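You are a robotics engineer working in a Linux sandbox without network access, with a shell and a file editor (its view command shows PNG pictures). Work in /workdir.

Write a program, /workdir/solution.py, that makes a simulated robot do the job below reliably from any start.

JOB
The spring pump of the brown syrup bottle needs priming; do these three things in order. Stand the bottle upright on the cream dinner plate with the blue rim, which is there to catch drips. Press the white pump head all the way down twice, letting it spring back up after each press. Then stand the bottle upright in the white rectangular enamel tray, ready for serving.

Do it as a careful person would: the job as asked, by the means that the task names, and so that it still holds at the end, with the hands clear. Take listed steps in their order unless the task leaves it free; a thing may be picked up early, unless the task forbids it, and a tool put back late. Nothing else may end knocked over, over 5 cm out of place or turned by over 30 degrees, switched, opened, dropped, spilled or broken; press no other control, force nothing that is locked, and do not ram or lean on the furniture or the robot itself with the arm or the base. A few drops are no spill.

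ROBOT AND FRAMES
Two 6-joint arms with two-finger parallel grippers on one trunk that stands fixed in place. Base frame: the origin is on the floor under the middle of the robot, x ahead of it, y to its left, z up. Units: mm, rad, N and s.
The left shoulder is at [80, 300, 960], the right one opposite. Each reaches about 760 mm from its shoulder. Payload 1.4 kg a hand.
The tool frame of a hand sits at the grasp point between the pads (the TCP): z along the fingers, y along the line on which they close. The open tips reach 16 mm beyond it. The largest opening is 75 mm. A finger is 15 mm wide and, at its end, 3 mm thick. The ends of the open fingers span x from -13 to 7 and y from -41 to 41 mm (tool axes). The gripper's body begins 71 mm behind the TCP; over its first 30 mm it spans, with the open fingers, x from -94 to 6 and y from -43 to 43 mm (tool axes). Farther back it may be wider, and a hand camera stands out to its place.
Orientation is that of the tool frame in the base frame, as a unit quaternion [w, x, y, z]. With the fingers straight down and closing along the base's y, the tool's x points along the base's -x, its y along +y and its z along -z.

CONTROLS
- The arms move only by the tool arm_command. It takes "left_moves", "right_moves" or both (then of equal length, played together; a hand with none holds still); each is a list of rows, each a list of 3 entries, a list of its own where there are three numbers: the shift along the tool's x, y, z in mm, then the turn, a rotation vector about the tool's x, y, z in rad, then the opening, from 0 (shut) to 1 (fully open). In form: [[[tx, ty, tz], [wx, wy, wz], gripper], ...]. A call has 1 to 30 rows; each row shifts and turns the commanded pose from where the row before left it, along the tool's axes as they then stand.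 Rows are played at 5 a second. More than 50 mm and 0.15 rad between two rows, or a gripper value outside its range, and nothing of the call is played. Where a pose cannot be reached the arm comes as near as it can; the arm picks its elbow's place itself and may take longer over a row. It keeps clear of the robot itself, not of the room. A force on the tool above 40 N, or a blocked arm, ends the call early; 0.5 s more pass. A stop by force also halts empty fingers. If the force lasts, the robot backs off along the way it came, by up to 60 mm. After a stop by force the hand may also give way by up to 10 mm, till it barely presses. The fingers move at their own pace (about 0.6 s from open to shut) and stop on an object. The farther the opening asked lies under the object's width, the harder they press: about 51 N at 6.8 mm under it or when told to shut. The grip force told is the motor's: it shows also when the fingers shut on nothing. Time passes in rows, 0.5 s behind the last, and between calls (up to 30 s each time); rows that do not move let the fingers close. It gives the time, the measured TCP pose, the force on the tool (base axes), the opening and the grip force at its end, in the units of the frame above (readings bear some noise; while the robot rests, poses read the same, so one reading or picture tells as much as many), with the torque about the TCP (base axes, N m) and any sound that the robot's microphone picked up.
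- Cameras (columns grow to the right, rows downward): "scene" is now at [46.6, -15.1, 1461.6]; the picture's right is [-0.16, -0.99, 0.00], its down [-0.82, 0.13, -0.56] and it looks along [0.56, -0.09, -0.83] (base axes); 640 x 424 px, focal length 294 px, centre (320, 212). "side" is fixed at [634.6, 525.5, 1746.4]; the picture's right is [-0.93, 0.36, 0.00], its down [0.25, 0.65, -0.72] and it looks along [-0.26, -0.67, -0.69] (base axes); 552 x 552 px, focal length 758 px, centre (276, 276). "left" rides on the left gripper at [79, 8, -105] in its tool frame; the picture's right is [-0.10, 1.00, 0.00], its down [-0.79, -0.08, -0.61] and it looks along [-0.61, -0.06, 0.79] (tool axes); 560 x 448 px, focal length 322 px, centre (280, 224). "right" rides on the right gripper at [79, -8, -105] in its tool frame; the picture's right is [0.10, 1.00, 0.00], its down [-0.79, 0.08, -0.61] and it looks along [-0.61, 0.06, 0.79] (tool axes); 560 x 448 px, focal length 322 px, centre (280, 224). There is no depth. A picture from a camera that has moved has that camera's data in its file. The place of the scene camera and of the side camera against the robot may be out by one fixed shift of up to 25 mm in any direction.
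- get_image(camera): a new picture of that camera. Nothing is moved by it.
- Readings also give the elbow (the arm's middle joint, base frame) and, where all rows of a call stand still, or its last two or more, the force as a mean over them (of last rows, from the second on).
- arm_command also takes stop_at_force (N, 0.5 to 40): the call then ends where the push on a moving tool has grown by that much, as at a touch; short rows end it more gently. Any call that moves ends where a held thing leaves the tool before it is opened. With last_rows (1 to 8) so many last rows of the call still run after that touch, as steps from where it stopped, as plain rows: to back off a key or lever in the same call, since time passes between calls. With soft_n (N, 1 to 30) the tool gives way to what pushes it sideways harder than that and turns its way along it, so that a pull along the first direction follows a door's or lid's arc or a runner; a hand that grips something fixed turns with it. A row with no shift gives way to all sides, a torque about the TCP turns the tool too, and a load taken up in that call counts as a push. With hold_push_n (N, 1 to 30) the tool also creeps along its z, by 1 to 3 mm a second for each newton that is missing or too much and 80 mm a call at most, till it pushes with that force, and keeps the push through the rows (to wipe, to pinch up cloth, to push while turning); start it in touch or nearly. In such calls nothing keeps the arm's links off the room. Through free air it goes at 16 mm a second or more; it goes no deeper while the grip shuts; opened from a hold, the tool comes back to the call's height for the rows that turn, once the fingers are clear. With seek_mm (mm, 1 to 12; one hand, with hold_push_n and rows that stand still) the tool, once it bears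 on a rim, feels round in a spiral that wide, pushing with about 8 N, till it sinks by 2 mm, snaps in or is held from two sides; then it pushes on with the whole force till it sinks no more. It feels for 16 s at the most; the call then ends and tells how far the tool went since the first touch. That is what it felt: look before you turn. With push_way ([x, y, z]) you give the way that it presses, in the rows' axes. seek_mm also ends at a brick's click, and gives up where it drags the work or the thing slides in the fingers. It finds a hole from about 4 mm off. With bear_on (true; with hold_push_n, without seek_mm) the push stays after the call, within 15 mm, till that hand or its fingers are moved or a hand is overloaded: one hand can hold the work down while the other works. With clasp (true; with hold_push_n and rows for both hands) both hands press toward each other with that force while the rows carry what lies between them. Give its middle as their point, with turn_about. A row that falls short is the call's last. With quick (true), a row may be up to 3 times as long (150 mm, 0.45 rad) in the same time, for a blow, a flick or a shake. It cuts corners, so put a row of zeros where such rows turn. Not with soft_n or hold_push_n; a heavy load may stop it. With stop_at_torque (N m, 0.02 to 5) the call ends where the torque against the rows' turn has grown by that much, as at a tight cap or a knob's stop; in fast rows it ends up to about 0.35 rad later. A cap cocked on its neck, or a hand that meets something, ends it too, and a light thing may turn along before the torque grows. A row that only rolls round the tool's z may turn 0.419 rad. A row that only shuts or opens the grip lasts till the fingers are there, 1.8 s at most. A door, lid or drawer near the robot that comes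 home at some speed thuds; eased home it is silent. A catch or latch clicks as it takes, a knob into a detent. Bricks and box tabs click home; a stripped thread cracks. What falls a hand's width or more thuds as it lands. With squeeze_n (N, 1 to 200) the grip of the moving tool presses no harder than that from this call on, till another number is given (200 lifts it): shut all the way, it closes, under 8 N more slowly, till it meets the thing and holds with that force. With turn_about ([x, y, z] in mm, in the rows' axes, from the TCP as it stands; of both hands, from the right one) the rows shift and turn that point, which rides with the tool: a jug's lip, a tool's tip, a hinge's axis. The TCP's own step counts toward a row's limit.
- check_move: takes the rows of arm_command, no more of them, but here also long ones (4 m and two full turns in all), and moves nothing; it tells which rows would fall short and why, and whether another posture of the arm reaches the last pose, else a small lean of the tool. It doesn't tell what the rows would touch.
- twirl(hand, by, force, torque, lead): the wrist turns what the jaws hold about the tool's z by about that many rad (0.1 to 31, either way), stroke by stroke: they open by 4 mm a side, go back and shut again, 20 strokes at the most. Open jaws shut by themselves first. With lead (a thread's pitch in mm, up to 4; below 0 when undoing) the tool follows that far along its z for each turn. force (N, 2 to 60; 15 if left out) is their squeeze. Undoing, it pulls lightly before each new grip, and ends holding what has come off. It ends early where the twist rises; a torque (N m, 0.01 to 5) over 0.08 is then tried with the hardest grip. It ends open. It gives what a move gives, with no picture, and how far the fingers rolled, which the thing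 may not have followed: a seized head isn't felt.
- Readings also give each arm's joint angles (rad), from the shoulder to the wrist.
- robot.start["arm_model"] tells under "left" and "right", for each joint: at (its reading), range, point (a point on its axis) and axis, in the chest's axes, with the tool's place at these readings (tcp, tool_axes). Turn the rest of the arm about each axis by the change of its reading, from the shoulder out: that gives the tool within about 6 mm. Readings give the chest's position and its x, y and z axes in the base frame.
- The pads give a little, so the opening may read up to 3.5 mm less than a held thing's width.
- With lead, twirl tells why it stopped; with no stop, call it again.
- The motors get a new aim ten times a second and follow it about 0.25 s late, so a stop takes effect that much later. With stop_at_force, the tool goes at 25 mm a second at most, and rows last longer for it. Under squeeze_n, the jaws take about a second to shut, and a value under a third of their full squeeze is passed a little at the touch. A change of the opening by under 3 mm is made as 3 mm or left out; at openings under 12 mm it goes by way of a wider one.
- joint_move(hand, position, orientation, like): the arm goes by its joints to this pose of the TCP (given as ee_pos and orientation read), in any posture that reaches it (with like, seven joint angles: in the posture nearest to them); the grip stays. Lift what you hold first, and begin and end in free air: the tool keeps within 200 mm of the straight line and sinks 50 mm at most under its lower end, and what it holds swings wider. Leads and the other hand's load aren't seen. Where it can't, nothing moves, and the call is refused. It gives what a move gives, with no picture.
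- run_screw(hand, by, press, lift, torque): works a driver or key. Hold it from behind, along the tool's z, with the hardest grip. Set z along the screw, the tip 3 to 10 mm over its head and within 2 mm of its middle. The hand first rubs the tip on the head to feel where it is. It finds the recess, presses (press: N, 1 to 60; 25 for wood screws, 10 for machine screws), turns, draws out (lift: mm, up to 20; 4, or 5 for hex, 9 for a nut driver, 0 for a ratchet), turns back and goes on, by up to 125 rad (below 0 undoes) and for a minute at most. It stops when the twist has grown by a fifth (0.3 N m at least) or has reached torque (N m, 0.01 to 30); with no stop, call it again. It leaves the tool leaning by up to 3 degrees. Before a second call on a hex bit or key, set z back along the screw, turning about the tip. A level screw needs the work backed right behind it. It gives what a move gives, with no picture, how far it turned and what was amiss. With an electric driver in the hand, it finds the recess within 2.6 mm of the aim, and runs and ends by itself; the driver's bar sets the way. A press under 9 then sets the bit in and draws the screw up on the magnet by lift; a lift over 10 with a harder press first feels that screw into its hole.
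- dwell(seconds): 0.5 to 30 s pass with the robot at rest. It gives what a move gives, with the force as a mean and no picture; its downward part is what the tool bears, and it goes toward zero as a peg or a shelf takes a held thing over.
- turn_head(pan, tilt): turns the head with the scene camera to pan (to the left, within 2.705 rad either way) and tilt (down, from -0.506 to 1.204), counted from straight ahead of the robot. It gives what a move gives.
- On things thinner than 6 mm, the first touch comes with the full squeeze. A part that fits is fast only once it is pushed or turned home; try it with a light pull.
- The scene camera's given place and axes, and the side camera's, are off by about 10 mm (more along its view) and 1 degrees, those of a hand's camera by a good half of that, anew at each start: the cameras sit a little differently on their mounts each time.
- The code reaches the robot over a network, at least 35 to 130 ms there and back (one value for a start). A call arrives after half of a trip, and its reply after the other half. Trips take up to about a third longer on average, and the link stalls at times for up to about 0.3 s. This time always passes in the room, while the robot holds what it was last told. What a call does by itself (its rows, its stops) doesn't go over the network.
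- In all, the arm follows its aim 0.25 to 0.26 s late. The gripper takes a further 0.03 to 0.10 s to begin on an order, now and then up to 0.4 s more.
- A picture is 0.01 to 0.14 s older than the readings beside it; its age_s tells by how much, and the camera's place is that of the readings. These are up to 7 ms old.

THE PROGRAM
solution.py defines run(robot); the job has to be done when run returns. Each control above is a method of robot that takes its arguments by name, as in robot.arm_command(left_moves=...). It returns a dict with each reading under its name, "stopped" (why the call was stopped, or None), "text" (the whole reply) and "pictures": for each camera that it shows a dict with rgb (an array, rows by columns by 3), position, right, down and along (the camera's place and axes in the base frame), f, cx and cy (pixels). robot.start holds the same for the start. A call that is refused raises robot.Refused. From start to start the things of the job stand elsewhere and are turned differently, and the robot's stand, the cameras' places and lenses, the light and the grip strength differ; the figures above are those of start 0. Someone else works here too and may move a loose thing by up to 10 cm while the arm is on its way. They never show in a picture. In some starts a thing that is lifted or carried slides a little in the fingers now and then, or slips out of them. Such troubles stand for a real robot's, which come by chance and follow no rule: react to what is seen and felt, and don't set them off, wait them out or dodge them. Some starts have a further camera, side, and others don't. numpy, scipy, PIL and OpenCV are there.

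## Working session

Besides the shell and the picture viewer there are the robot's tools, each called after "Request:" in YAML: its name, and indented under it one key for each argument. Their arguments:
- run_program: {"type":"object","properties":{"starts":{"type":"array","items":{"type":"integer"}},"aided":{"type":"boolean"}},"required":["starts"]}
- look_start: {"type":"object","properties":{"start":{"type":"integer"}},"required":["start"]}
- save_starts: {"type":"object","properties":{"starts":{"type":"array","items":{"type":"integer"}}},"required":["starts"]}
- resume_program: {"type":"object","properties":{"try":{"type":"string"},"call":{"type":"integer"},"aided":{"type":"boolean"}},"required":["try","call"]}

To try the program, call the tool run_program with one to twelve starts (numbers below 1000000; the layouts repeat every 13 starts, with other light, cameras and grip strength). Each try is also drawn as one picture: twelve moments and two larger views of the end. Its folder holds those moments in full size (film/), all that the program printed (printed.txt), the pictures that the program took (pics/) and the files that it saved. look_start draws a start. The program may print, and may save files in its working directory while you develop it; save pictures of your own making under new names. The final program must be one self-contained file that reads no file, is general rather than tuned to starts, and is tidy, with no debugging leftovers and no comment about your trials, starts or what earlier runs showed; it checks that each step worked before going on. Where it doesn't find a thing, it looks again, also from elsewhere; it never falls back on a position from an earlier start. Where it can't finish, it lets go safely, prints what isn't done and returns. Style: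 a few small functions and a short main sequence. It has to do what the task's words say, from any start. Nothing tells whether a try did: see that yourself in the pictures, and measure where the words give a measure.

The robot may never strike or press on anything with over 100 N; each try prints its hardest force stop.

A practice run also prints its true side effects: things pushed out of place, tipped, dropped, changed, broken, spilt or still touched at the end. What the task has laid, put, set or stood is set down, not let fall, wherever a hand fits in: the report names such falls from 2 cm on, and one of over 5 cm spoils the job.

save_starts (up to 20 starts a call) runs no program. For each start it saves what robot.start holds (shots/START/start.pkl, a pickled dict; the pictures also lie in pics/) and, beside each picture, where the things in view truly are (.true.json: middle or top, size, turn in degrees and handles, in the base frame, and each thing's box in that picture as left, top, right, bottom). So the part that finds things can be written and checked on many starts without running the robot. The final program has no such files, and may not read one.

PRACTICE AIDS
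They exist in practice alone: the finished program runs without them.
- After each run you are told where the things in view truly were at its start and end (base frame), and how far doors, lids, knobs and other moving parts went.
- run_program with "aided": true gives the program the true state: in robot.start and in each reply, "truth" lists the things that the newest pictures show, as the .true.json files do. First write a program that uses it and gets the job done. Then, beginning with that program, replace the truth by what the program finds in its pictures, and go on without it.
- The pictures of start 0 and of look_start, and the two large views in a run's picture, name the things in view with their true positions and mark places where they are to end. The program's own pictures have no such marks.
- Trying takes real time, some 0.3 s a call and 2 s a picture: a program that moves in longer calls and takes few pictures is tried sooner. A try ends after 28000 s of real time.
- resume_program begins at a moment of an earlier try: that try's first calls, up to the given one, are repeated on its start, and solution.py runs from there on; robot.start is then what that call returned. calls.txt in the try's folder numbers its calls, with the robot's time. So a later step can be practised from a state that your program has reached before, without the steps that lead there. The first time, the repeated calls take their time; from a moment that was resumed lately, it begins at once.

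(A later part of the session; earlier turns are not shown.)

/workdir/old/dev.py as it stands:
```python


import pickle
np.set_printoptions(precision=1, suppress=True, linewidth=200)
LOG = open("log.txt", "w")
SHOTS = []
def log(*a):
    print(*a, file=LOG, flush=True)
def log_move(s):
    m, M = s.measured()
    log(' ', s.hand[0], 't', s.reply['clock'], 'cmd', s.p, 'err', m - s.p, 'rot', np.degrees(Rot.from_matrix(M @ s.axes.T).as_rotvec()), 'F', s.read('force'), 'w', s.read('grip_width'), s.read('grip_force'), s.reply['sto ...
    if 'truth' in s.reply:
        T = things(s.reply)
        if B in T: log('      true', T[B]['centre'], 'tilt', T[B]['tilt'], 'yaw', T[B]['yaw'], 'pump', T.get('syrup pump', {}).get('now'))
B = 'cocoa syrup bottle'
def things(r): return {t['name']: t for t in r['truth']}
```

```bash
cd /workdir && cat plan.py job.py dev.py util.py
```

```text
TURNS = 72
AZIMUTHS = np.arange(TURNS) * 2 * np.pi / TURNS
CARRY_PITCHES, PRESS_PITCHES = np.radians([0, 7, 14, 21]), np.radians([10, 15, 20, 25, 30, 37, 45, 53])
LIFT, LOOK_PITCH, STANDOFFS = 55.0, 0.35, (190, 160, 130, 100)
OFF_MIDDLE = 17.0

Carry = namedtuple("Carry", "arm pitch pick_az put_az spot")
Press = namedtuple("Press", "arm pitch az")


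def turn_index(az):
    return int(round(az * TURNS / (2 * np.pi))) % TURNS


def pose_cost(arm, places, pitch, lifts):
    """For each place of the TCP and each azimuth, how awkward it is to come there and move up and down by lifts."""
    p = places[:, None] + arm.offset
    back = p - STANDOFFS[-1] * heading(AZIMUTHS)
    worst = np.max([strain(arm.joints(p + lift * UP, AZIMUTHS, pitch)) for lift in lifts]
                   + [strain(arm.joints(back, AZIMUTHS, max(pitch, LOOK_PITCH)))], 0)
    wrist = back - 200 * heading(AZIMUTHS)
    outward = np.maximum(SIDE[arm.hand] * wrist[..., 1] - 400, 0)
    aslant = wrap(AZIMUTHS - bearing(p - arm_base(arm.hand)))
    cost = worst ** 3 / (1.1 - np.minimum(worst, 1)) + (outward / 40) ** 2 + 0.5 * aslant ** 2
    return np.where((worst < 1) & (np.cos(AZIMUTHS) > 0), cost, np.inf)


def spout_cost(free):
    """For each turn of the spout against the hand, the risk of touching it if it is free up to that turn."""
    over = np.maximum(abs(wrap(AZIMUTHS)) - free, 0)
    return np.where(over < 0.42, (over / 0.14) ** 2, np.inf)


def by_spout(cost):
    """A cost for each turn of the spout against the hand, as a table by hand azimuth and spout azimuth."""
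    return cost[(np.arange(TURNS) - np.arange(TURNS)[:, None]) % TURNS]


def plan_presses(arms, feet):
    """The ways to press a pump, and their costs by way, by place of the bottle and by azimuth of the spout."""
    ways, costs = [], []
    for arm in arms:
        for pitch in PRESS_PITCHES:
            tcp = feet + (HEAD_TOP - tool_axes(0, pitch)[2] @ FINGERTIP) * UP
            lever = abs(levers(arm.hand, arm.joints(tcp[:, None] + arm.offset, AZIMUTHS, pitch))[..., 3:]).max(-1)
            cost = pose_cost(arm, tcp, pitch, (-35, 12)) + (lever / 175) ** 6 + 3 * (pitch - 0.7) ** 2
            ways += [Press(arm, pitch, wrap(az)) for az in AZIMUTHS]
            costs.append((cost[:, :, None] + by_spout(spout_cost(2.2))).swapaxes(0, 1))
    return ways, np.concatenate(costs)


def plan_press(arms, counter):
    ways, costs = plan_presses(arms, counter.foot[None])
    costs = costs[:, 0, turn_index(counter.spout)]
    way = ways[costs.argmin()]
    log("  press plan cost %.1f" % costs.min(), way.arm.hand, np.degrees(way[1:]))  # DEV
    if not np.isfinite(costs.min()):
        raise Setback("no hand reaches the pump head")
    return way


def plate_goals(arms, plate):
    """Places off the plate's middle, each for the spout's azimuths that bring the nozzle over the plate."""
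    sides = AZIMUTHS[::4]
    feet = plate.middle - OFF_MIDDLE * heading(sides)
    far = np.min([np.linalg.norm(feet - arm_base(arm.hand), axis=1) for arm in arms], 0)
    costs = np.minimum(plan_presses(arms, feet)[1].min(0), far[:, None] / 20)
    return feet, np.where(abs(wrap(AZIMUTHS - sides[:, None])) < 0.2, costs, np.inf)


def tray_goals(arms, tray):
    along = np.array([-40.0, -20, 0, 20, 40])[:, None]
    return tray.middle + along * heading(tray.yaw), (along / 50) ** 2 + np.zeros(TURNS)


def plan_carry(arms, counter, goals, goal_costs):
    """The first of the best series of up to three carries to a goal (goal_costs: by goal and spout azimuth)."""
    relays, room = counter.free_spots()
    spots, index = np.vstack([goals, relays, counter.foot]), np.arange(TURNS)
    way = np.linalg.norm(relays - counter.foot, axis=1) + np.linalg.norm(relays - goals.mean(0), axis=1)
    bother = (np.maximum(90 - room, 0) / 35) ** 2 + (way - np.linalg.norm(goals.mean(0) - counter.foot)) / 150
    holds = [(arm, pitch, pose_cost(arm, spots + GRIP * UP, pitch, (0, LIFT)) + 3 * (pitch - 0.25) ** 2,
              spout_cost(1.66 - 0.9 * pitch)) for arm in arms for pitch in CARRY_PITCHES]
    to_go = np.vstack([goal_costs, np.full((len(relays) + 1, TURNS), np.inf)])
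    spout = turn_index(counter.spout)
    for _ in range(3):
        then, plans = to_go.copy(), []
        for arm, pitch, cost, risk in holds:
            puts = (cost[:, :, None] + then[:, (index[:, None] + index) % TURNS]).reshape(-1, TURNS)
            picks = cost[:, :, None] + by_spout(risk + puts.min(0)) + 1.5
            relay = slice(len(goals), -1)
            to_go[relay] = np.minimum(to_go[relay], picks[relay].min(1) + bother[:, None])
            pick = picks[-1, :, spout].argmin()
            spot, put = divmod(puts[:, (spout - pick) % TURNS].argmin(), TURNS)
            plans.append((picks[-1, pick, spout], Carry(arm, pitch, wrap(AZIMUTHS[pick]), wrap(AZIMUTHS[put]), spots[spot])))
    cost, carry = min(plans, key=lambda plan: plan[0])
    log("  plan cost %.1f" % cost, carry.arm.hand, np.degrees(carry[1:4]), carry.spot, len(relays), "relays")  # DEV
    if not np.isfinite(cost):
        raise Setback("no hand can take the bottle there")
    return carry


def sight(arm, last, slack, sunk=None, wide=40):
    """The bottle near where it last was, and the way from the TCP to its collar in upright axes."""
    view, tcp, _ = arm.look()
    fit = first = fit_bottle(view, [last.collar], slack, last.lean, sunk)
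    if wide > 40 or fit.support < 0.55:
        offsets = grid(np.arange(-wide, wide + 1, 6.0), np.arange(-wide, wide + 1, 3.5), np.arange(-45, 46, 3.0))
        foot, score = search_bottle(view, last.collar - GRIP * UP + offsets @ rotation("Z", arm.az).T, 90)
        ray = foot + GRIP * UP - view.place
        other = fit_bottle(view, [view.place + k * ray for k in (0.8, 0.87, 0.93, 1, 1.08, 1.16)], slack, last.lean, sunk)
        fit = other if other.support > fit.support + 0.03 else fit
    log_sight(arm, view, tcp, last, first, fit)  # DEV
    if fit.support < 0.45:
        raise Setback("the hand's camera does not make out the bottle")
    return fit, leaning(fit.lean).T @ (fit.collar - tcp)


def face_bottle(arm, counter, az, pitch):
    """Bring the open hand down in front of the bottle and find it there; gives the way to its collar."""
    collar, pitch = counter.foot + GRIP * UP + arm.offset, max(pitch, LOOK_PITCH)
    stands = [collar - back * heading(az) + 10 * UP for back in STANDOFFS]
    stand = next((p for p in stands if arm.reaches(p, az, pitch) and arm.reaches(p + 90 * UP, az, pitch)), stands[-1])
    arm.learn_mount()
    arm.move(stand + 90 * UP, az, pitch)
    arm.learn_mount()
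    arm.go(stand)
    fit, way = sight(arm, Fit(collar, np.zeros(2), 0, 0), 0.08, wide=110)
    arm.straighten(fit.lean)
    collar = arm.read("ee_pos") + way
    seen = counter.held_foot(counter.foot)
    offset = collar - GRIP * UP - counter.foot
    log("  offset", offset)  # DEV
    if np.linalg.norm(offset[:2]) > 70 or (seen is not None and np.linalg.norm(seen - counter.foot) > 25):
        raise Setback("the bottle has been moved")
    arm.offset = offset
    return way


def close_in(arm, way, goal, pitch, stations=(65, 25)):
    """Steer the TCP by its camera to the place goal from the collar, stopping short by stations on the way."""
    for station in (*stations, *[0] * 6):
        last = Fit(arm.read("ee_pos") + way, np.zeros(2), 0, 0)
        arm.go(arm.p + way + goal - station * heading(arm.az), pitch, 40)
        fit, way = sight(arm, last, 0.03)
        if np.linalg.norm(fit.collar - last.collar) > max(16, 0.6 * station):
            raise Setback("the bottle has been moved")
        if station == 65 and goal[2] == 0:
            arm.straighten(fit.lean)
        if station == 0 and np.linalg.norm(way + goal) < 3.5:
            break
    if np.linalg.norm(way + goal) > 7:
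        raise Setback("the hand does not settle at the bottle")
    return fit


def withdraw(arm):
    """Set down what is held, let go, draw the hand back and up, and park it."""
    if arm.load > 0:
        set_down(arm)
    arm.relax()
    if arm.grip(0.75) > 0:
        arm.grip(1)
    for shift in [-40 * heading(arm.az) + 4 * UP] * 3 + [45 * UP] * 2:
        if arm.reaches(arm.p + shift, arm.az, arm.pitch):
            arm.move(arm.p + shift)
    arm.park()


def sight_held(arm):
    """How the bottle hangs in the fingers, and the way from the TCP to its collar once it is upright."""
    view, tcp, _ = arm.look()
    slides = grid([-5, 0, 5], [-5, 0, 5], -GRIP - np.arange(-4, 42, 3.0))
    finds = [(*search_bottle(view, tcp + slides @ leaning(lean).T, 90, lean), lean)
             for lean in grid(*[np.radians(np.arange(-28, 29, 7))] * 2)]
    fits = [fit_bottle(view, [foot + GRIP * leaning(lean)[:, 2]], 0.15, lean)
            for foot, _, lean in sorted(finds, key=lambda found: -found[1])[:8]]
    fit = max(fits, key=lambda fit: fit.support - 0.005 * np.linalg.norm(np.cross(fit.collar - tcp, leaning(fit.lean)[:, 2])))
    log_sight(arm, view, tcp, fit, fit, fit)  # DEV
    return fit, leaning(fit.lean).T @ (fit.collar - tcp)


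def slid(arm):
    """Whether the fingers have changed their opening since they took hold."""
    if arm.read("grip_width") < 6:
        arm.load = 0.0
        raise Setback("the bottle slipped out of the hand")
    return abs(arm.read("grip_width") - arm.width) > 1.2


def rehang(arm, height):
    """Raise a bottle that has slid and turn the hand till it hangs upright; gives the TCP's new height."""
    arm.width = arm.grip(0)
    slid(arm)
    fit, way = sight_held(arm)
    lift(arm, height - way[2])
    turn = rotation("Z", -arm.az) @ [*fit.lean, 0] / 6
    for _ in range(6):
        arm.skew = arm.skew - turn
        if not arm.reaches(arm.p, arm.az, arm.pitch):
            arm.skew = arm.skew + turn
            break
        arm.bear(at_height(arm.p[:2], height - way[2]), gain=0.5)
    return height - way[2]


def lift(arm, height):
    for _ in range(25):
        arm.bear(at_height(arm.p[:2], height))
        if slid(arm) or arm.read("ee_pos")[2] > height - 4:
            return
        if arm.load > 12:
            break
    raise Setback("the bottle does not come up")


def travel(arm, p, az):
    start, first, height = arm.p, arm.az, p[2]
    count = int(max(np.linalg.norm((p - start)[:2]) / 30, abs(az - first) / 0.12)) + 1
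    for share in np.arange(count + 2).clip(0, count) / count:
        if slid(arm):
            height = rehang(arm, p[2])
        arm.bear(at_height((start + (p - start) * share)[:2], height), first + (az - first) * share, 0.5)


def set_down(arm):
    """Lower the bottle until the hand no longer bears it."""
    for _ in range(30):
        if arm.load < 0.8:
            return arm.relax()
        arm.bear(arm.p - 50 * UP)
    raise Setback("the bottle does not come to stand")


def move_bottle(counter, carry):
    arm = carry.arm
    way = face_bottle(arm, counter, carry.pick_az, carry.pitch)
    for spot, az in ((counter.foot, carry.pick_az), (carry.spot, carry.put_az)):
        if not arm.reaches(spot + arm.offset + (GRIP + LIFT) * UP, az, carry.pitch):
            raise Setback("the planned carry is out of reach")
    close_in(arm, way, np.zeros(3), carry.pitch)
    arm.width = arm.grip(0)
    if abs(arm.width - 2 * COLLAR + 1) > 3:
        raise Setback("the fingers missed the collar")
    height = arm.read("ee_pos")[2] + COUNTER + LIFT - counter.foot[2]
    target = at_height((arm.p + carry.spot - counter.foot)[:2], height)
    lift(arm, height)
    travel(arm, target, carry.put_az)
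    log_true(counter.robot, "hover", carry.spot)  # DEV
    sight_held(arm)  # DEV
    counter.held_foot(at_height(carry.spot[:2], COUNTER + LIFT))
    set_down(arm)
    log_true(counter.robot, "down", carry.spot)  # DEV
    counter.held_foot(carry.spot)


def stroke(arm, fit):
    """Press the pump head harder and harder until the camera sees it at its stop, then let it up."""
    above, sunk, bottom = arm.p, 0.0, None
    while bottom is None or arm.load > bottom - 2.5:
        if arm.load < -30:
            raise Setback("the pump head does not go down")
        arm.bear(arm.p - 50 * UP, step=18)
        if arm.load < -3:
            fit, way = sight(arm, fit, 0.03, sunk)
            sunk = fit.sunk
            if bottom is None and sunk > STROKE - 1.5:
                bottom = arm.load
    arm.relax()
    arm.go(above)


def prime(arms, counter, strokes):
    arm, pitch, az = plan_press(arms, counter)
    try:
        way = face_bottle(arm, counter, az, pitch)
        arm.grip(0)
        goal = (HEAD_TOP - GRIP + 8) * UP + 2 * heading(az) - tool_axes(az, pitch) @ FINGERTIP
        fit = close_in(arm, way, goal, pitch, (55,))
        while len(strokes) < 2:
            stroke(arm, fit)
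            fit, way = sight(arm, fit, 0.03, 0.0)
            strokes.append(fit)
            if len(strokes) < 2:
                fit = close_in(arm, way, goal, pitch, ())
    finally:
        withdraw(arm)


def on_plate(counter):
    nozzle = counter.foot + NOZZLE * heading(counter.spout)
    return counter.plate.distance(counter.foot) < -84 and counter.plate.distance(nozzle) < -12


def in_tray(counter):
    return counter.tray.distance(counter.foot) < -BODY - 18


def next_step(arms, counter, strokes):
    """Look, and do the one thing that is due; True when nothing is left."""
    counter.survey()
    if len(strokes) < 2 and on_plate(counter):
        prime(arms, counter, strokes)
    elif len(strokes) < 2 or not in_tray(counter):
        goals = plate_goals(arms, counter.plate) if len(strokes) < 2 else tray_goals(arms, counter.tray)
        carry = plan_carry(arms, counter, *goals)
        try:
            move_bottle(counter, carry)
        finally:
            withdraw(carry.arm)
    else:
        return True
    return False


def run(robot):
    dev_start(robot)  # DEV
    arms, counter, strokes = [Arm(robot, hand) for hand in SIDE], Counter(robot), []
    for arm in arms:
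        arm.park()
    for _ in range(12):
        try:
            if next_step(arms, counter, strokes):
                return
        except Setback as setback:
            print(f"Trying again: {setback}.")
            log("SETBACK", setback)  # DEV
    print("Not done.")


import pickle, time
np.set_printoptions(precision=1, suppress=True, linewidth=200)
LOG = open("log.txt", "w")
KEPT = open("kept.pkl", "wb")
SHOTS = open("shots.pkl", "wb")
B = "cocoa syrup bottle"
TRUE, COUNT = {}, [0]
def log(*a):
    print(*a, file=LOG, flush=True)
def log_curve(s): pass
def keep(tag, item):
    pass
def dev_start(robot):
    def wrapped(name):
        f = getattr(robot, name)
        def g(**k):
            r = f(**k); COUNT[0] += 1
            if "truth" in r:
                for t in r["truth"]:
                    if t["name"] in TRUE and t["name"] != B and "centre" in t and np.linalg.norm(np.subtract(t["centre"], TRUE[t["name"]]["centre"])) > 2.5 and "pump" not in t["name"]:
                        log("  MOVED", COUNT[0], t["name"], TRUE[t["name"]]["centre"], t["centre"])
                TRUE.update({t["name"]: t for t in r["truth"]})
            if name == "get_image":
                pickle.dump(dict(n=COUNT[0], camera=k["camera"], true={n: TRUE.get(n) for n in (B, "dirty plate", "enamel tray", "syrup pump")}, reads={a: b for a, b in r.items() if a.startswith(("left_", "right_"))}), SHOTS); SHOTS.flush()
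            return r
        setattr(robot, name, g)
    for name in ("joint_move", "arm_command", "get_image", "turn_head", "dwell"): wrapped(name)
def truth_text():
    if B not in TRUE: return ""
    t = TRUE[B]
    return "| true %s tilt %s yaw %s pump %s" % (t["centre"], t["tilt"], t["yaw"], TRUE.get("syrup pump", {}).get("now"))
def log_move(s):
    heard = [l for l in s.reply["text"].split("\n") if "sound" in l or "hear" in l]
    log("   ", COUNT[0], s.hand[0], "t", s.reply["clock"], "p", s.p, "az %.0f pi %.0f" % (np.degrees(s.az), np.degrees(s.pitch)), "err", s.read("ee_pos") - s.p, "load %.1f" % s.load,
        "w", s.read("grip_width"), s.reply["stopped"] or "", heard or "", truth_text())
def log_sight(arm, view, tcp, last, first, fit):
    T = rotation("Z", -arm.az)
    log("  sight", COUNT[0], T @ leaning(fit.lean).T @ (fit.collar - tcp), "jump", T @ (fit.collar - last.collar), "lean", np.degrees(T[:2, :2] @ fit.lean), "sunk %.1f sup %.2f (first %.2f)" % (fit.sunk, fit.support, first.support), truth_text())
    pickle.dump(dict(n=COUNT[0], hand=arm.hand, az=arm.az, pitch=arm.pitch, load=arm.load, place=view.place, axes=view.axes, hidden=np.packbits(view.hidden), tcp=tcp, last=tuple(last), fit=tuple(fit), true=TRUE.get(B), pump=TRUE.get("syrup pump")), KEPT); KEPT.flush()
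def log_survey(c):
    log("SURVEY", COUNT[0], "foot", c.foot, "spout %.0f" % np.degrees(c.spout), "plate", c.plate.middle, "tray", c.tray.middle, "rel plate", (c.foot - c.plate.middle)[:2], "rel tray", (c.foot - c.tray.middle)[:2])
    if B in TRUE and "dirty plate" in TRUE and "enamel tray" in TRUE:
        log("   true rel plate", np.subtract(TRUE[B]["centre"], TRUE["dirty plate"]["centre"])[:2], "rel tray", np.subtract(TRUE[B]["centre"], TRUE["enamel tray"]["centre"])[:2], truth_text())
def log_true(robot, tag, spot):
    log("  " + tag, "spot", spot, "rel plate", np.subtract(TRUE[B]["centre"], TRUE["dirty plate"]["centre"])[:2] if "dirty plate" in TRUE else "", "rel tray", np.subtract(TRUE[B]["centre"], TRUE["enamel tray"]["centre"])[:2] if "enamel tray" in TRUE else "")
import pickle,json,glob,numpy as np,cv2
from PIL import Image
def start(i): return pickle.load(open(f'/workdir/shots/{i}/start.pkl','rb'))
def truth(i):
    T={}
    for f in glob.glob(f'/workdir/shots/{i}/pics/*.true.json'):
        for t in json.load(open(f))['things']: T[t['name']]=t
    return T
def loadpic(path):
    p=json.load(open(path.replace('.png','.json')))
    for k in ('position','right','down','along'): p[k]=np.array(p[k],float)
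    p['rgb']=np.array(Image.open(path).convert('RGB'))
    return p
def proj(p,P):
    d=np.asarray(P,float)-p['position']
    z=d@p['along']
    return np.stack([p['cx']+p['f']*(d@p['right'])/z,p['cy']+p['f']*(d@p['down'])/z],-1)
def ray(p,u,v):
    return p['along']+p['right']*(u-p['cx'])/p['f']+p['down']*(v-p['cy'])/p['f']
def sheet(ims,cols,path):
    h=max(i.shape[0] for i in ims); w=max(i.shape[1] for i in ims)
    rows=(len(ims)+cols-1)//cols
    W=np.zeros((rows*h,cols*w,3),np.uint8)
    for k,i in enumerate(ims):
        if i.ndim==2: i=np.dstack([i]*3)
        W[(k//cols)*h:(k//cols)*h+i.shape[0],(k%cols)*w:(k%cols)*w+i.shape[1]]=i
    Image.fromarray(W).save(path)
def load(p):
    out=[]
    with open(p,'rb') as f:
        while True:
            try: out.append(pickle.load(f))
            except EOFError: return out
def shots(run):
    "(file, shot record, following log text) for each picture of a dev run"
    S=load(run+'/shots.pkl')
    files=sorted((f for f in glob.glob(run+'/pics/*.png') if not f.split('/')[-1].startswith('000')),key=lambda f:int(f.split('/')[-1].split('_')[0]))
    return list(zip(files,S))
def surveys(run):
    ns={int(l.split()[1]) for l in open(run+'/log.txt') if l.startswith('SURVEY')}
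    return [(f,s) for f,s in shots(run) if s['n'] in ns]
```

```bash
cd /workdir && ls runs | tail -8 && grep -n "press plan" -A75 runs/016_start3/log.txt | cut -c1-210 | head -150
```

```text
014_start4
015_start4
016_start0
016_start1
016_start2
016_start3
016_start4
016_start5
94:  press plan cost 1.0 right [ 25. -40.]
95-    82 r t 74.6 p [ 431.1 -165.3 1158. ] az -40 pi 25 err [-0.2  0.6 -1.7] load 0.0 w 74.7   | true [585.0, -293.0, 982.0] tilt 0 yaw 163.0 pump -0.0
96-    83 r t 75.6 p [ 431.1 -165.3 1113. ] az -40 pi 25 err [ 1.6  2.1 -2. ] load 0.0 w 74.7   | true [585.0, -293.0, 982.0] tilt 0 yaw 163.0 pump -0.0
97-    84 r t 76.6 p [ 431.1 -165.3 1068. ] az -40 pi 25 err [ 0.9  1.7 -2.6] load 0.0 w 74.7   | true [585.0, -293.0, 982.0] tilt 0 yaw 163.0 pump -0.0
98-  sight 85 [203.3  -1.4 -17.1] jump [ 11.6   0.6 -11.4] lean [0.1 0.1] sunk -0.0 sup 0.64 (first 0.64) | true [585.0, -293.0, 982.0] tilt 0 yaw 163.0 pump -0.0
99-  held [130.  70.   0.] score 0.76
100-  offset [27.  13.1 -3.7]
101-    87 r t 80.2 p [ 431.1 -165.3 1068. ] az -40 pi 25 err [ 0.4  0.7 -4. ] load 0.0 w 0.0   | true [585.0, -293.0, 982.0] tilt 0 yaw 163.0 pump -0.0
102-    88 r t 81.1 p [ 457.3 -187.9 1079.2] az -40 pi 25 err [-0.7 -0.  -6.5] load 0.0 w 0.0   | true [585.0, -293.0, 982.0] tilt 0 yaw 163.0 pump -0.0
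103-    89 r t 82.0 p [ 483.6 -210.4 1090.4] az -40 pi 25 err [-2.6 -0.7 -2. ] load 0.0 w 0.0   | true [585.0, -293.0, 982.0] tilt 0 yaw 163.0 pump -0.0
104-    90 r t 82.9 p [ 509.9 -232.9 1101.6] az -40 pi 25 err [-3.5 -0.8  0.2] load 0.0 w 0.0   | true [585.0, -293.0, 982.0] tilt 0 yaw 163.0 pump -0.0
105-    91 r t 83.8 p [ 536.1 -255.4 1112.8] az -40 pi 25 err [-3.6 -0.3  0.8] load 0.0 w 0.0   | true [585.0, -293.0, 982.0] tilt 0 yaw 163.0 pump -0.0
106-  sight 92 [ 65.9   6.1 -59.2] jump [-4.3  1.6  5.5] lean [-0.9  1.6] sunk -0.0 sup 0.58 (first 0.58) | true [585.0, -293.0, 982.0] tilt 0 yaw 163.0 pump -0.0
107-    93 r t 84.9 p [ 559.5 -271.  1114.1] az -40 pi 25 err [-3.8 -0.2 -0. ] load 0.0 w 0.0   | true [585.0, -293.0, 982.0] tilt 0 yaw 163.0 pump -0.0
108-    94 r t 85.8 p [ 582.9 -286.6 1115.5] az -40 pi 25 err [-3.2  0.4  0.7] load 0.0 w 0.0   | true [585.0, -293.0, 982.0] tilt 0 yaw 163.0 pump -0.0
109-  sight 95 [ 11.1  -1.8 -61.2] jump [ 0.1 -2.8  0.1] lean [-1.5  0. ] sunk -0.0 sup 0.46 (first 0.46) | true [585.0, -293.0, 982.0] tilt 0 yaw 163.0 pump -0.0
110-    96 r t 87.5 p [ 582.9 -286.6 1098.2] az -40 pi 25 err [ 4.   0.9 11.7] load -0.1 w 0.0   | true [585.0, -293.0, 982.0] tilt 0 yaw 163.0 pump -0.0
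111-    97 r t 88.4 p [ 582.9 -286.6 1091.9] az -40 pi 25 err [ 4.6  1.4 16.9] load -1.5 w 0.0   | true [585.0, -293.0, 982.0] tilt 0 yaw 163.0 pump -0.0
112-    98 r t 89.2 p [ 582.9 -286.6 1090.8] az -40 pi 25 err [ 3.3  1.  15.3] load -3.5 w 0.0   | true [585.0, -293.0, 982.0] tilt 0 yaw 163.0 pump 1.8
113-  sight 99 [  6.7  -6.8 -52.9] jump [-0.2 -0.  -2.1] lean [-1.5  0.5] sunk 1.8 sup 0.55 (first 0.55) | true [585.0, -293.0, 982.0] tilt 0 yaw 163.0 pump 1.8
114-    100 r t 90.3 p [ 582.9 -286.6 1088.1] az -40 pi 25 err [ 1.2  0.2 13.6] load -5.3 w 0.0   | true [585.0, -293.0, 982.0] tilt 0 yaw 163.0 pump 5.0
115-  sight 101 [ 12.3  -5.3 -50.4] jump [ 1.4  1.  -2.4] lean [-0.7  3.4] sunk 3.3 sup 0.54 (first 0.54) | true [585.0, -293.0, 982.0] tilt 0 yaw 163.0 pump 4.9
116-    102 r t 92.0 p [ 582.9 -286.6 1083.7] az -40 pi 25 err [ 1.2  0.6 14.6] load -6.9 w 0.0   | true [585.0, -293.0, 982.0] tilt 0 yaw 163.0 pump 7.8
117-  sight 103 [ 12.   -5.2 -47.2] jump [-0.5 -0.5 -0.5] lean [-0.8  3.9] sunk 6.4 sup 0.53 (first 0.53) | true [585.0, -293.0, 982.0] tilt 0 yaw 163.0 pump 8.0
118-    104 r t 93.7 p [ 582.9 -286.6 1080.3] az -40 pi 25 err [-0.2  0.2 13. ] load -8.6 w 0.0   | true [585.0, -293.0, 982.0] tilt 0 yaw 163.0 pump 11.1
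119-  sight 105 [ 12.7  -3.8 -44.1] jump [ 0.1 -0.4 -1.6] lean [-1.5  4.1] sunk 9.5 sup 0.56 (first 0.56) | true [585.0, -293.0, 982.0] tilt 0 yaw 163.0 pump 11.1
120-    106 r t 94.8 p [ 582.9 -286.6 1075.3] az -40 pi 25 err [-0.6  0.1 14.9] load -10.2 w 0.0   | true [585.0, -293.0, 982.0] tilt 0 yaw 163.0 pump 13.5
121-  sight 107 [ 12.5  -3.1 -41.8] jump [-0.2 -0.  -1.1] lean [-1.5  4.3] sunk 11.8 sup 0.55 (first 0.55) | true [585.0, -293.0, 982.0] tilt 0 yaw 163.0 pump 13.5
122-    108 r t 95.9 p [ 582.9 -286.6 1072.2] az -40 pi 25 err [-3.3 -1.8 14.8] load -11.9 w 0.0   | true [585.0, -293.0, 982.0] tilt 0 yaw 163.0 pump 15.8
123-  sight 109 [ 13.4  -1.1 -39.2] jump [ 0.  -0.4 -0.7] lean [-1.5  4.1] sunk 14.2 sup 0.56 (first 0.56) | true [585.0, -293.0, 982.0] tilt 0 yaw 163.0 pump 15.9
124-    110 r t 97.0 p [ 582.9 -286.6 1069. ] az -40 pi 25 err [-4.3 -1.7 15.1] load -13.7 w 0.0   | true [585.0, -293.0, 982.0] tilt 0 yaw 163.0 pump 16.0
125-  sight 111 [ 12.5  -1.2 -39.2] jump [-0.8 -0.8 -2.5] lean [-1.8  3.8] sunk 14.4 sup 0.57 (first 0.57) | true [585.0, -293.0, 982.0] tilt 0 yaw 163.0 pump 16.0
126-    112 r t 98.2 p [ 582.9 -286.6 1066.1] az -40 pi 25 err [-5.2 -2.4 16.8] load -15.5 w 0.0   | true [585.0, -293.0, 982.0] tilt 0 yaw 163.0 pump 16.0
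127-  sight 113 [ 13.2  -0.6 -39.2] jump [ 0.  -0.5 -1.4] lean [-1.9  3.7] sunk 14.2 sup 0.57 (first 0.57) | true [585.0, -293.0, 982.0] tilt 0 yaw 163.0 pump 16.0
128-    114 r t 99.3 p [ 582.9 -286.6 1064.9] az -40 pi 25 err [-5.7 -2.4 14.1] load -17.5 w 0.0   | true [585.0, -293.0, 982.0] tilt 0 yaw 163.0 pump 16.0
129-  sight 115 [ 14.1   0.6 -39.1] jump [ 0.7  0.5 -4. ] lean [-2.2  3.5] sunk 14.2 sup 0.59 (first 0.59) | true [585.0, -293.0, 982.0] tilt 0 yaw 163.0 pump 16.0
130-    116 r t 100.4 p [ 582.9 -286.6 1061. ] az -40 pi 25 err [-6.5 -3.  15.4] load -19.1 w 0.0   | true [585.0, -293.0, 982.0] tilt 0 yaw 163.0 pump 16.0
131-  sight 117 [ 16.    1.4 -39.2] jump [ 1.5 -0.2 -2.2] lean [-2.3  3.4] sunk 13.9 sup 0.59 (first 0.59) | true [585.0, -293.0, 982.0] tilt 0 yaw 163.0 pump 16.0
132-    118 r t 101.5 p [ 582.9 -286.6 1058.4] az -40 pi 25 err [-6.9 -2.8 17.3] load -20.9 w 0.0   | true [585.0, -293.0, 982.0] tilt 0 yaw 163.0 pump 16.0
133-  sight 119 [ 15.6   1.7 -39.1] jump [-0.9 -0.2 -0.8] lean [-2.6  3.6] sunk 14.0 sup 0.60 (first 0.60) | true [585.0, -293.0, 982.0] tilt 0 yaw 163.0 pump 16.0
134-    120 r t 102.6 p [ 582.9 -286.6 1057.7] az -40 pi 25 err [-7.1 -2.6 17.1] load -23.0 w 0.0   | true [585.0, -293.0, 982.0] tilt 0 yaw 163.0 pump 16.0
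135-  sight 121 [ 15.9   1.8 -38.9] jump [-0.3 -0.1 -0.8] lean [-2.9  3.9] sunk 14.1 sup 0.59 (first 0.59) | true [585.0, -293.0, 982.0] tilt 0 yaw 163.0 pump 16.0
136-    122 r t 103.7 p [ 582.9 -286.6 1056.8] az -40 pi 25 err [-8.1 -3.2 17.4] load -25.0 w 0.0   | true [585.0, -293.0, 982.0] tilt 0 yaw 163.0 pump 16.0
137-  sight 123 [ -7.9   0.4 -65.1] jump [-19.5   1.1   6.1] lean [-2.5  6.1] sunk 23.6 sup 0.45 (first 0.45) | true [585.0, -293.0, 982.0] tilt 0 yaw 163.0 pump 2.8
138-    124 r t 106.6 p [ 582.9 -286.6 1056.2] az -40 pi 25 err [-3.2 -6.8 49.5] load -27.1 w 0.0 stopped (right hand): the arm was blocked (hand on something outside); the commanded pose is now the measured on
139-    125 r t 107.5 p [ 579.7 -293.4 1105.7] az -40 pi 25 err [-0.4  0.9  3.5] load 0.0 w 0.0   | true [585.0, -293.0, 982.0] tilt 0 yaw 163.0 pump -0.0
140-    126 r t 109.2 p [ 579.7 -293.4 1105.7] az -40 pi 25 err [-0.3  0.6  3.1] load 0.0 w 56.3   | true [585.0, -293.0, 982.0] tilt 0 yaw 163.0 pump -0.0
141-    127 r t 110.6 p [ 579.7 -293.4 1105.7] az -40 pi 25 err [-0.3  0.6  3.1] load 0.0 w 75.1   | true [585.0, -293.0, 982.0] tilt 0 yaw 163.0 pump -0.0
142-    128 r t 111.5 p [ 549.1 -267.7 1109.7] az -40 pi 25 err [ 4.6 -0.2 -1.2] load 0.0 w 75.1   | true [585.0, -288.0, 982.0] tilt 0 yaw 172.0 pump -0.0
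143-    129 r t 112.4 p [ 518.4 -242.  1113.7] az -40 pi 25 err [ 3.9  1.8 -1.6] load 0.0 w 75.1   | true [585.0, -288.0, 982.0] tilt 0 yaw 172.0 pump -0.0
144-    130 r t 113.2 p [ 487.8 -216.3 1117.7] az -40 pi 25 err [ 3.3  1.5 -4.9] load 0.0 w 75.1   | true [585.0, -288.0, 982.0] tilt 0 yaw 172.0 pump -0.0
145-    131 r t 114.3 p [ 487.8 -216.3 1162.7] az -40 pi 25 err [-1.2 -0.9  1. ] load 0.0 w 75.1   | true [585.0, -288.0, 982.0] tilt 0 yaw 172.0 pump -0.0
146-    132 r t 115.4 p [ 487.8 -216.3 1207.7] az -40 pi 25 err [-0.2 -0.5  1.2] load 0.0 w 75.1   | true [585.0, -288.0, 982.0] tilt 0 yaw 172.0 pump -0.0
147-    133 r t 116.9 p [ 330. -300. 1310.] az 0 pi 10 err [-2.5  1.3  2.8] load 0.0 w 75.1   | true [585.0, -288.0, 982.0] tilt 0 yaw 172.0 pump -0.0
148-SETBACK the right arm was stopped (stopped (right hand): the arm was blocked (hand on something outside); the commanded pose is now the measured one)
149-  bottle [ 565. -308.  900.] score 3.04 sup 0.71 lean [0.1 0.5]
150-  dish plate [ 568.1 -290.7] k 0.992 yaw -0 sup 0.81 q 1.12
151-  dish tray [436.7 293.3] k 1.017 yaw 107 sup 0.72 q 1.16
152-SURVEY 134 foot [ 559.3 -305.6  905. ] spout 80 plate [ 568.1 -290.7  905. ] tray [436.7 293.3 907. ] rel plate [ -8.9 -14.9] rel tray [ 122.6 -598.9]
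153-   true rel plate [-15. -10.] rel tray [ 112. -593.] | true [585.0, -288.0, 982.0] tilt 0 yaw 172.0 pump -0.0
154:  press plan cost 1.0 right [37. 20.]
155-    135 r t 119.8 p [ 407.7 -357.5 1148.3] az 20 pi 37 err [ 3.4 -1.8 -2.4] load 0.0 w 75.1   | true [585.0, -288.0, 982.0] tilt 0 yaw 172.0 pump -0.0
156-    136 r t 120.7 p [ 407.7 -357.5 1103.3] az 20 pi 37 err [ 1.7 -0.8 -0.6] load 0.0 w 75.1   | true [585.0, -288.0, 982.0] tilt 0 yaw 172.0 pump -0.0
157-    137 r t 121.7 p [ 407.7 -357.5 1058.3] az 20 pi 37 err [ 1.2 -0.9  0.2] load 0.0 w 75.1   | true [585.0, -288.0, 982.0] tilt 0 yaw 172.0 pump -0.0
158-  sight 138 [187.6   5.8  -4.5] jump [-1.4  4.6  4.7] lean [4.1 0.4] sunk -0.0 sup 0.64 (first 0.64) | true [585.0, -288.0, 982.0] tilt 0 yaw 172.0 pump -0.0
159-  held [0. 0. 0.] score 1.63
160-  offset [23.9 16.8  2. ]
161-    140 r t 125.2 p [ 407.7 -357.5 1058.3] az 20 pi 37 err [ 0.6 -0.3 -0.9] load 0.0 w 0.0   | true [585.0, -288.0, 982.0] tilt 0 yaw 172.0 pump -0.0
162-    141 r t 126.2 p [ 436.7 -345.5 1073.2] az 20 pi 37 err [-1.2 -2.  -0.9] load 0.0 w 0.0   | true [585.0, -288.0, 982.0] tilt 0 yaw 172.0 pump -0.0
163-    142 r t 127.1 p [ 465.7 -333.4 1088.1] az 20 pi 37 err [-1.5 -0.6  0.4] load 0.0 w 0.0   | true [585.0, -288.0, 982.0] tilt 0 yaw 172.0 pump -0.0
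164-    143 r t 128.0 p [ 494.7 -321.3 1103. ] az 20 pi 37 err [-1.1 -1.2  0.9] load 0.0 w 0.0   | true [585.0, -288.0, 982.0] tilt 0 yaw 172.0 pump -0.0
165-    144 r t 129.0 p [ 523.6 -309.2 1117.9] az 20 pi 37 err [-1.7 -0.7  1.4] load 0.0 w 0.0   | true [585.0, -288.0, 982.0] tilt 0 yaw 172.0 pump -0.0
166-  sight 145 [ 61.   -1.2 -57. ] jump [-5.1 -3.1  6.6] lean [-2.   2.1] sunk -0.0 sup 0.62 (first 0.62) | true [585.0, -288.0, 982.0] tilt 0 yaw 172.0 pump -0.0
167-    146 r t 130.1 p [ 549.1 -300.6 1121.4] az 20 pi 37 err [-1.4 -1.1  1.3] load 0.0 w 0.0   | true [585.0, -288.0, 982.0] tilt 0 yaw 172.0 pump -0.0
168-    147 r t 131.1 p [ 574.6 -291.9 1125. ] az 20 pi 37 err [-1.5 -1.5  2.1] load 0.0 w 0.0   | true [585.0, -288.0, 982.0] tilt 0 yaw 172.0 pump -0.0
169-  sight 148 [ 10.6  -0.6 -65.2] jump [ 0.8 -4.3 -0.9] lean [-2.1  3. ] sunk -0.0 sup 0.65 (first 0.65) | true [585.0, -288.0, 982.0] tilt 0 yaw 172.0 pump -0.0
170-    149 r t 132.2 p [ 578.1 -291.3 1123.8] az 20 pi 37 err [-2.  -1.   2.4] load 0.0 w 0.0   | true [585.0, -288.0, 982.0] tilt 0 yaw 172.0 pump -0.0
171-  sight 150 [  6.5  -0.6 -64.9] jump [-2.  -2.6 -0.8] lean [-1.8  2. ] sunk -0.0 sup 0.62 (first 0.62) | true [585.0, -288.0, 982.0] tilt 0 yaw 172.0 pump -0.0
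172-    151 r t 133.3 p [ 578.1 -291.3 1108.2] az 20 pi 37 err [ 4.8 -1.5  9.7] load -0.3 w 0.0   | true [585.0, -288.0, 982.0] tilt 0 yaw 172.0 pump -0.0
173-    152 r t 134.2 p [ 578.1 -291.3 1099.9] az 20 pi 37 err [ 5.  -1.4 16.4] load -1.4 w 0.0   | true [585.0, -288.0, 982.0] tilt 0 yaw 172.0 pump -0.0
174-    153 r t 135.1 p [ 578.1 -291.3 1098.3] az 20 pi 37 err [ 4.1 -2.6 16.5] load -3.3 w 0.0   | true [585.0, -288.0, 982.0] tilt 0 yaw 172.0 pump 0.9
175-  sight 154 [ -0.2   1.1 -55.2] jump [-2.8 -1.1 -2.2] lean [-2.3  3. ] sunk 0.3 sup 0.67 (first 0.67) | true [585.0, -288.0, 982.0] tilt 0 yaw 172.0 pump 0.9
176-    155 r t 136.2 p [ 578.1 -291.3 1096.8] az 20 pi 37 err [ 3.6 -2.7 13.8] load -5.3 w 0.0   | true [585.0, -288.0, 982.0] tilt 0 yaw 172.0 pump 4.2
177-  sight 156 [  0.8   0.7 -52. ] jump [ 0.1 -0.4 -0.8] lean [-2.2  3.2] sunk 8.1 sup 0.56 (first 0.56) | true [585.0, -288.0, 982.0] tilt 0 yaw 172.0 pump 4.1
178-    157 r t 137.2 p [ 578.1 -291.3 1092.6] az 20 pi 37 err [ 2.2 -2.5 15. ] load -6.9 w 0.0   | true [585.0, -288.0, 982.0] tilt 0 yaw 172.0 pump 6.3
179-  sight 158 [  0.9   0.  -49.7] jump [ 0.  -0.  -0.8] lean [-2.1  2.4] sunk 5.6 sup 0.64 (first 0.64) | true [585.0, -288.0, 982.0] tilt 0 yaw 172.0 pump 6.3
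180-    159 r t 138.3 p [ 578.1 -291.3 1089.6] az 20 pi 37 err [ 1.1 -3.2 13.9] load -8.6 w 0.0   | true [585.0, -288.0, 982.0] tilt 0 yaw 172.0 pump 8.8
181-  sight 160 [  2.1   0.8 -47.6] jump [-0.6  0.7 -1.8] lean [-2.2  3.2] sunk 7.6 sup 0.66 (first 0.66) | true [585.0, -288.0, 982.0] tilt 0 yaw 172.0 pump 8.8
182-    161 r t 139.5 p [ 578.1 -291.3 1085.5] az 20 pi 37 err [ 0.3 -3.4 14. ] load -10.2 w 0.0   | true [585.0, -288.0, 982.0] tilt 0 yaw 172.0 pump 11.9
183-  sight 162 [  2.9   0.4 -44.6] jump [-0.  -0.  -1.2] lean [-2.1  3.4] sunk 10.7 sup 0.68 (first 0.68) | true [585.0, -288.0, 982.0] tilt 0 yaw 172.0 pump 11.9
184-    163 r t 140.5 p [ 578.1 -291.3 1081.5] az 20 pi 37 err [-0.9 -3.2 13.6] load -11.9 w 0.0   | true [585.0, -288.0, 982.0] tilt 0 yaw 172.0 pump 15.3
185-  sight 164 [  3.8   0.2 -41.4] jump [-0.4 -0.2 -1.1] lean [-2.3  4. ] sunk 12.8 sup 0.66 (first 0.66) | true [585.0, -288.0, 982.0] tilt 0 yaw 172.0 pump 15.1
186-    165 r t 141.6 p [ 578.1 -291.3 1077.1] az 20 pi 37 err [-0.5 -3.6 14.9] load -13.5 w 0.0   | true [585.0, -288.0, 982.0] tilt 0 yaw 172.0 pump 16.0
187-  sight 166 [  3.3   0.4 -40.5] jump [-0.3 -0.9 -0.8] lean [-2.3  3.7] sunk 15.3 sup 0.68 (first 0.68) | true [585.0, -288.0, 982.0] tilt 0 yaw 172.0 pump 16.0
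188-    167 r t 142.8 p [ 578.1 -291.3 1074. ] az 20 pi 37 err [-1.2 -4.1 16.3] load -15.2 w 0.0   | true [585.0, -288.0, 982.0] tilt 0 yaw 172.0 pump 16.0
189-  sight 168 [  4.    0.5 -40.6] jump [-0.5  0.7 -3.3] lean [-2.2  4.2] sunk 15.1 sup 0.65 (first 0.65) | true [585.0, -288.0, 982.0] tilt 0 yaw 172.0 pump 16.0
190-    169 r t 143.9 p [ 578.1 -291.3 1072.3] az 20 pi 37 err [-2.5 -4.1 15. ] load -17.1 w 0.0   | true [585.0, -288.0, 982.0] tilt 0 yaw 172.0 pump 16.0
191-  sight 170 [  4.2   0.  -40.3] jump [-0.7 -0.  -5.1] lean [-1.6  4.6] sunk 14.2 sup 0.68 (first 0.49) | true [585.0, -288.0, 982.0] tilt 0 yaw 172.0 pump 16.0
192-    171 r t 145.7 p [ 578.1 -291.3 1087.3] az 20 pi 37 err [-2.  -3.1  7.7] load -12.8 w 0.0   | true [585.0, -288.0, 982.0] tilt 0 yaw 172.0 pump 15.2
193-    172 r t 146.5 p [ 578.1 -291.3 1095. ] az 20 pi 37 err [ 0.6 -1.7  8.3] load -8.5 w 0.0   | true [585.0, -288.0, 982.0] tilt 0 yaw 172.0 pump 9.2
194-    173 r t 147.4 p [ 578.1 -291.3 1103.3] az 20 pi 37 err [ 2.8 -2.3  9.3] load -4.3 w 0.0   | true [585.0, -288.0, 982.0] tilt 0 yaw 172.0 pump 2.7
195-    174 r t 148.3 p [ 578.1 -291.3 1112.6] az 20 pi 37 err [0.8 0.4 5.1] load 0.0 w 0.0   | true [585.0, -288.0, 982.0] tilt 0 yaw 172.0 pump -0.0
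196-    175 r t 149.2 p [ 578.1 -291.3 1123.8] az 20 pi 37 err [-1.  -0.1  2.7] load 0.0 w 0.0   | true [585.0, -288.0, 982.0] tilt 0 yaw 172.0 pump -0.0
197-  sight 176 [  8.2  -1.1 -65.7] jump [ 0.9 -0.8 -1. ] lean [-2.8  2.7] sunk -0.9 sup 0.64 (first 0.64) | true [585.0, -288.0, 982.0] tilt 0 yaw 172.0 pump -0.0
198-    177 r t 150.3 p [ 579.4 -292.  1122.3] az 20 pi 37 err [-1.6 -0.2  3.5] load 0.0 w 0.0   | true [585.0, -288.0, 982.0] tilt 0 yaw 172.0 pump -0.0
199-  sight 178 [  4.5  -2.1 -63.8] jump [-4.9 -4.   0.5] lean [-1.6  1.9] sunk -0.0 sup 0.61 (first 0.61) | true [585.0, -288.0, 982.0] tilt 0 yaw 172.0 pump -0.0
200-    179 r t 151.4 p [ 579.4 -292.  1107.8] az 20 pi 37 err [ 4.6  0.3 10. ] load -0.4 w 0.0   | true [585.0, -288.0, 982.0] tilt 0 yaw 172.0 pump -0.0
201-    180 r t 152.3 p [ 579.4 -292.  1099.8] az 20 pi 37 err [ 6.8 -0.7 16.6] load -1.6 w 0.0   | true [585.0, -288.0, 982.0] tilt 0 yaw 172.0 pump -0.0
202-    181 r t 153.2 p [ 579.4 -292.  1098.4] az 20 pi 37 err [ 5.2 -1.1 15.6] load -3.5 w 0.0   | true [585.0, -288.0, 982.0] tilt 0 yaw 172.0 pump 1.7
203-  sight 182 [ -2.7   0.5 -54.4] jump [-1.2 -0.3 -2.2] lean [-1.8  2. ] sunk 1.1 sup 0.63 (first 0.63) | true [585.0, -288.0, 982.0] tilt 0 yaw 172.0 pump 1.8
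204-    183 r t 154.2 p [ 579.4 -292.  1096. ] az 20 pi 37 err [ 3.4 -1.6 15.2] load -5.3 w 0.0   | true [585.0, -288.0, 982.0] tilt 0 yaw 172.0 pump 3.5
205-  sight 184 [ -0.   -0.2 -52.3] jump [ 0.  -0.8 -1.3] lean [-2.   2.8] sunk 3.0 sup 0.65 (first 0.65) | true [585.0, -288.0, 982.0] tilt 0 yaw 172.0 pump 3.9
206-    185 r t 155.4 p [ 579.4 -292.  1093.2] az 20 pi 37 err [ 1.8 -1.7 13. ] load -7.1 w 0.0   | true [585.0, -288.0, 982.0] tilt 0 yaw 172.0 pump 7.2
207-  sight 186 [  0.8  -0.2 -49.3] jump [-0.5  0.6 -1.5] lean [-2.1  3.3] sunk 7.0 sup 0.58 (first 0.58) | true [585.0, -288.0, 982.0] tilt 0 yaw 172.0 pump 7.2
208-    187 r t 156.4 p [ 579.4 -292.  1088.2] az 20 pi 37 err [ 1.9 -1.3 13.7] load -8.6 w 0.0   | true [585.0, -288.0, 982.0] tilt 0 yaw 172.0 pump 10.2
209-  sight 188 [ -1.4   0.3 -46.2] jump [-1.8  0.5 -0.6] lean [-2.1  3.4] sunk 9.2 sup 0.63 (first 0.63) | true [585.0, -288.0, 982.0] tilt 0 yaw 172.0 pump 9.8
210-    189 r t 157.5 p [ 579.4 -292.  1083.9] az 20 pi 37 err [ 1.3 -2.3 14.6] load -10.2 w 0.0   | true [585.0, -288.0, 982.0] tilt 0 yaw 172.0 pump 12.9
211-  sight 190 [ -0.6   0.1 -43.5] jump [-0.2 -0.3 -1.3] lean [-2.1  3.7] sunk 11.8 sup 0.66 (first 0.66) | true [585.0, -288.0, 982.0] tilt 0 yaw 172.0 pump 12.8
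212-    191 r t 158.6 p [ 579.4 -292.  1080.5] az 20 pi 37 err [ 1.9 -2.2 14.5] load -11.9 w 0.0   | true [585.0, -288.0, 982.0] tilt 0 yaw 172.0 pump 15.4
213-  sight 192 [ -0.9   0.5 -41. ] jump [-0.1 -0.  -0.8] lean [-2.2  3.9] sunk 15.1 sup 0.65 (first 0.65) | true [585.0, -288.0, 982.0] tilt 0 yaw 172.0 pump 15.4
214-    193 r t 159.7 p [ 579.4 -292.  1077. ] az 20 pi 37 err [-0.7 -2.4 15.7] load -13.6 w 0.0   | true [585.0, -288.0, 982.0] tilt 0 yaw 172.0 pump 16.0
215-  sight 194 [ -0.2  -0.4 -40.2] jump [-1.7  0.2 -2. ] lean [-1.9  4.1] sunk 15.9 sup 0.63 (first 0.63) | true [585.0, -288.0, 982.0] tilt 0 yaw 172.0 pump 16.0
216-    195 r t 160.7 p [ 579.4 -292.  1074.7] az 20 pi 37 err [-1.1 -3.  15.7] load -15.4 w 0.0   | true [585.0, -288.0, 982.0] tilt 0 yaw 172.0 pump 16.0
217-  sight 196 [  0.4   0.7 -40.2] jump [-0.4  0.7 -2.2] lean [-2.   4.5] sunk 15.0 sup 0.66 (first 0.66) | true [585.0, -288.0, 982.0] tilt 0 yaw 172.0 pump 16.0
218-    197 r t 161.8 p [ 579.4 -292.  1090.4] az 20 pi 37 err [-1.1 -2.6  7.3] load -11.6 w 0.0   | true [585.0, -288.0, 982.0] tilt 0 yaw 172.0 pump 13.3
219-    198 r t 162.7 p [ 579.4 -292.  1097.7] az 20 pi 37 err [-1.6 -2.3  8.9] load -7.7 w 0.0   | true [585.0, -288.0, 982.0] tilt 0 yaw 172.0 pump 6.7
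220-    199 r t 163.6 p [ 579.4 -292.  1106.6] az 20 pi 37 err [ 0.7 -1.1  7.6] load -3.9 w 0.0   | true [585.0, -288.0, 982.0] tilt 0 yaw 172.0 pump 1.2
221-    200 r t 164.5 p [ 579.4 -292.  1114.2] az 20 pi 37 err [-0.1 -0.6  5.4] load 0.0 w 0.0   | true [585.0, -288.0, 982.0] tilt 0 yaw 172.0 pump -0.0
222-    201 r t 165.4 p [ 579.4 -292.  1122.3] az 20 pi 37 err [-1.  -0.7  2.8] load 0.0 w 0.0   | true [585.0, -288.0, 982.0] tilt 0 yaw 172.0 pump -0.0
223-  sight 202 [  7.    0.1 -64.4] jump [ 1.7  0.3 -1.3] lean [-2.6  2.8] sunk -0.8 sup 0.65 (first 0.65) | true [585.0, -288.0, 982.0] tilt 0 yaw 172.0 pump -0.0
224-    203 r t 166.4 p [ 579.4 -292.  1125.1] az 20 pi 37 err [-1.3 -0.5  2.3] load 0.0 w 0.0   | true [585.0, -288.0, 982.0] tilt 0 yaw 172.0 pump -0.0
225-    204 r t 168.1 p [ 579.4 -292.  1125.1] az 20 pi 37 err [-1.2 -0.6  3.5] load 0.0 w 56.2   | true [585.0, -288.0, 982.0] tilt 0 yaw 172.0 pump -0.0
226-    205 r t 169.5 p [ 579.4 -292.  1125.1] az 20 pi 37 err [-1.3 -0.   3.4] load 0.0 w 75.1   | true [585.0, -288.0, 982.0] tilt 0 yaw 172.0 pump -0.0
227-    206 r t 170.4 p [ 541.8 -305.6 1129.1] az 20 pi 37 err [ 1.2  0.5 -2.9] load 0.0 w 75.1   | true [585.0, -288.0, 982.0] tilt 0 yaw 172.0 pump -0.0
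228-    207 r t 171.4 p [ 504.2 -319.3 1133.1] az 20 pi 37 err [ 2.9 -0.3 -0.6] load 0.0 w 75.1   | true [585.0, -288.0, 982.0] tilt 0 yaw 172.0 pump -0.0
229-    208 r t 172.3 p [ 466.6 -333.  1137.1] az 20 pi 37 err [3.1 0.3 0.5] load 0.0 w 75.1   | true [585.0, -288.0, 982.0] tilt 0 yaw 172.0 pump -0.0
```

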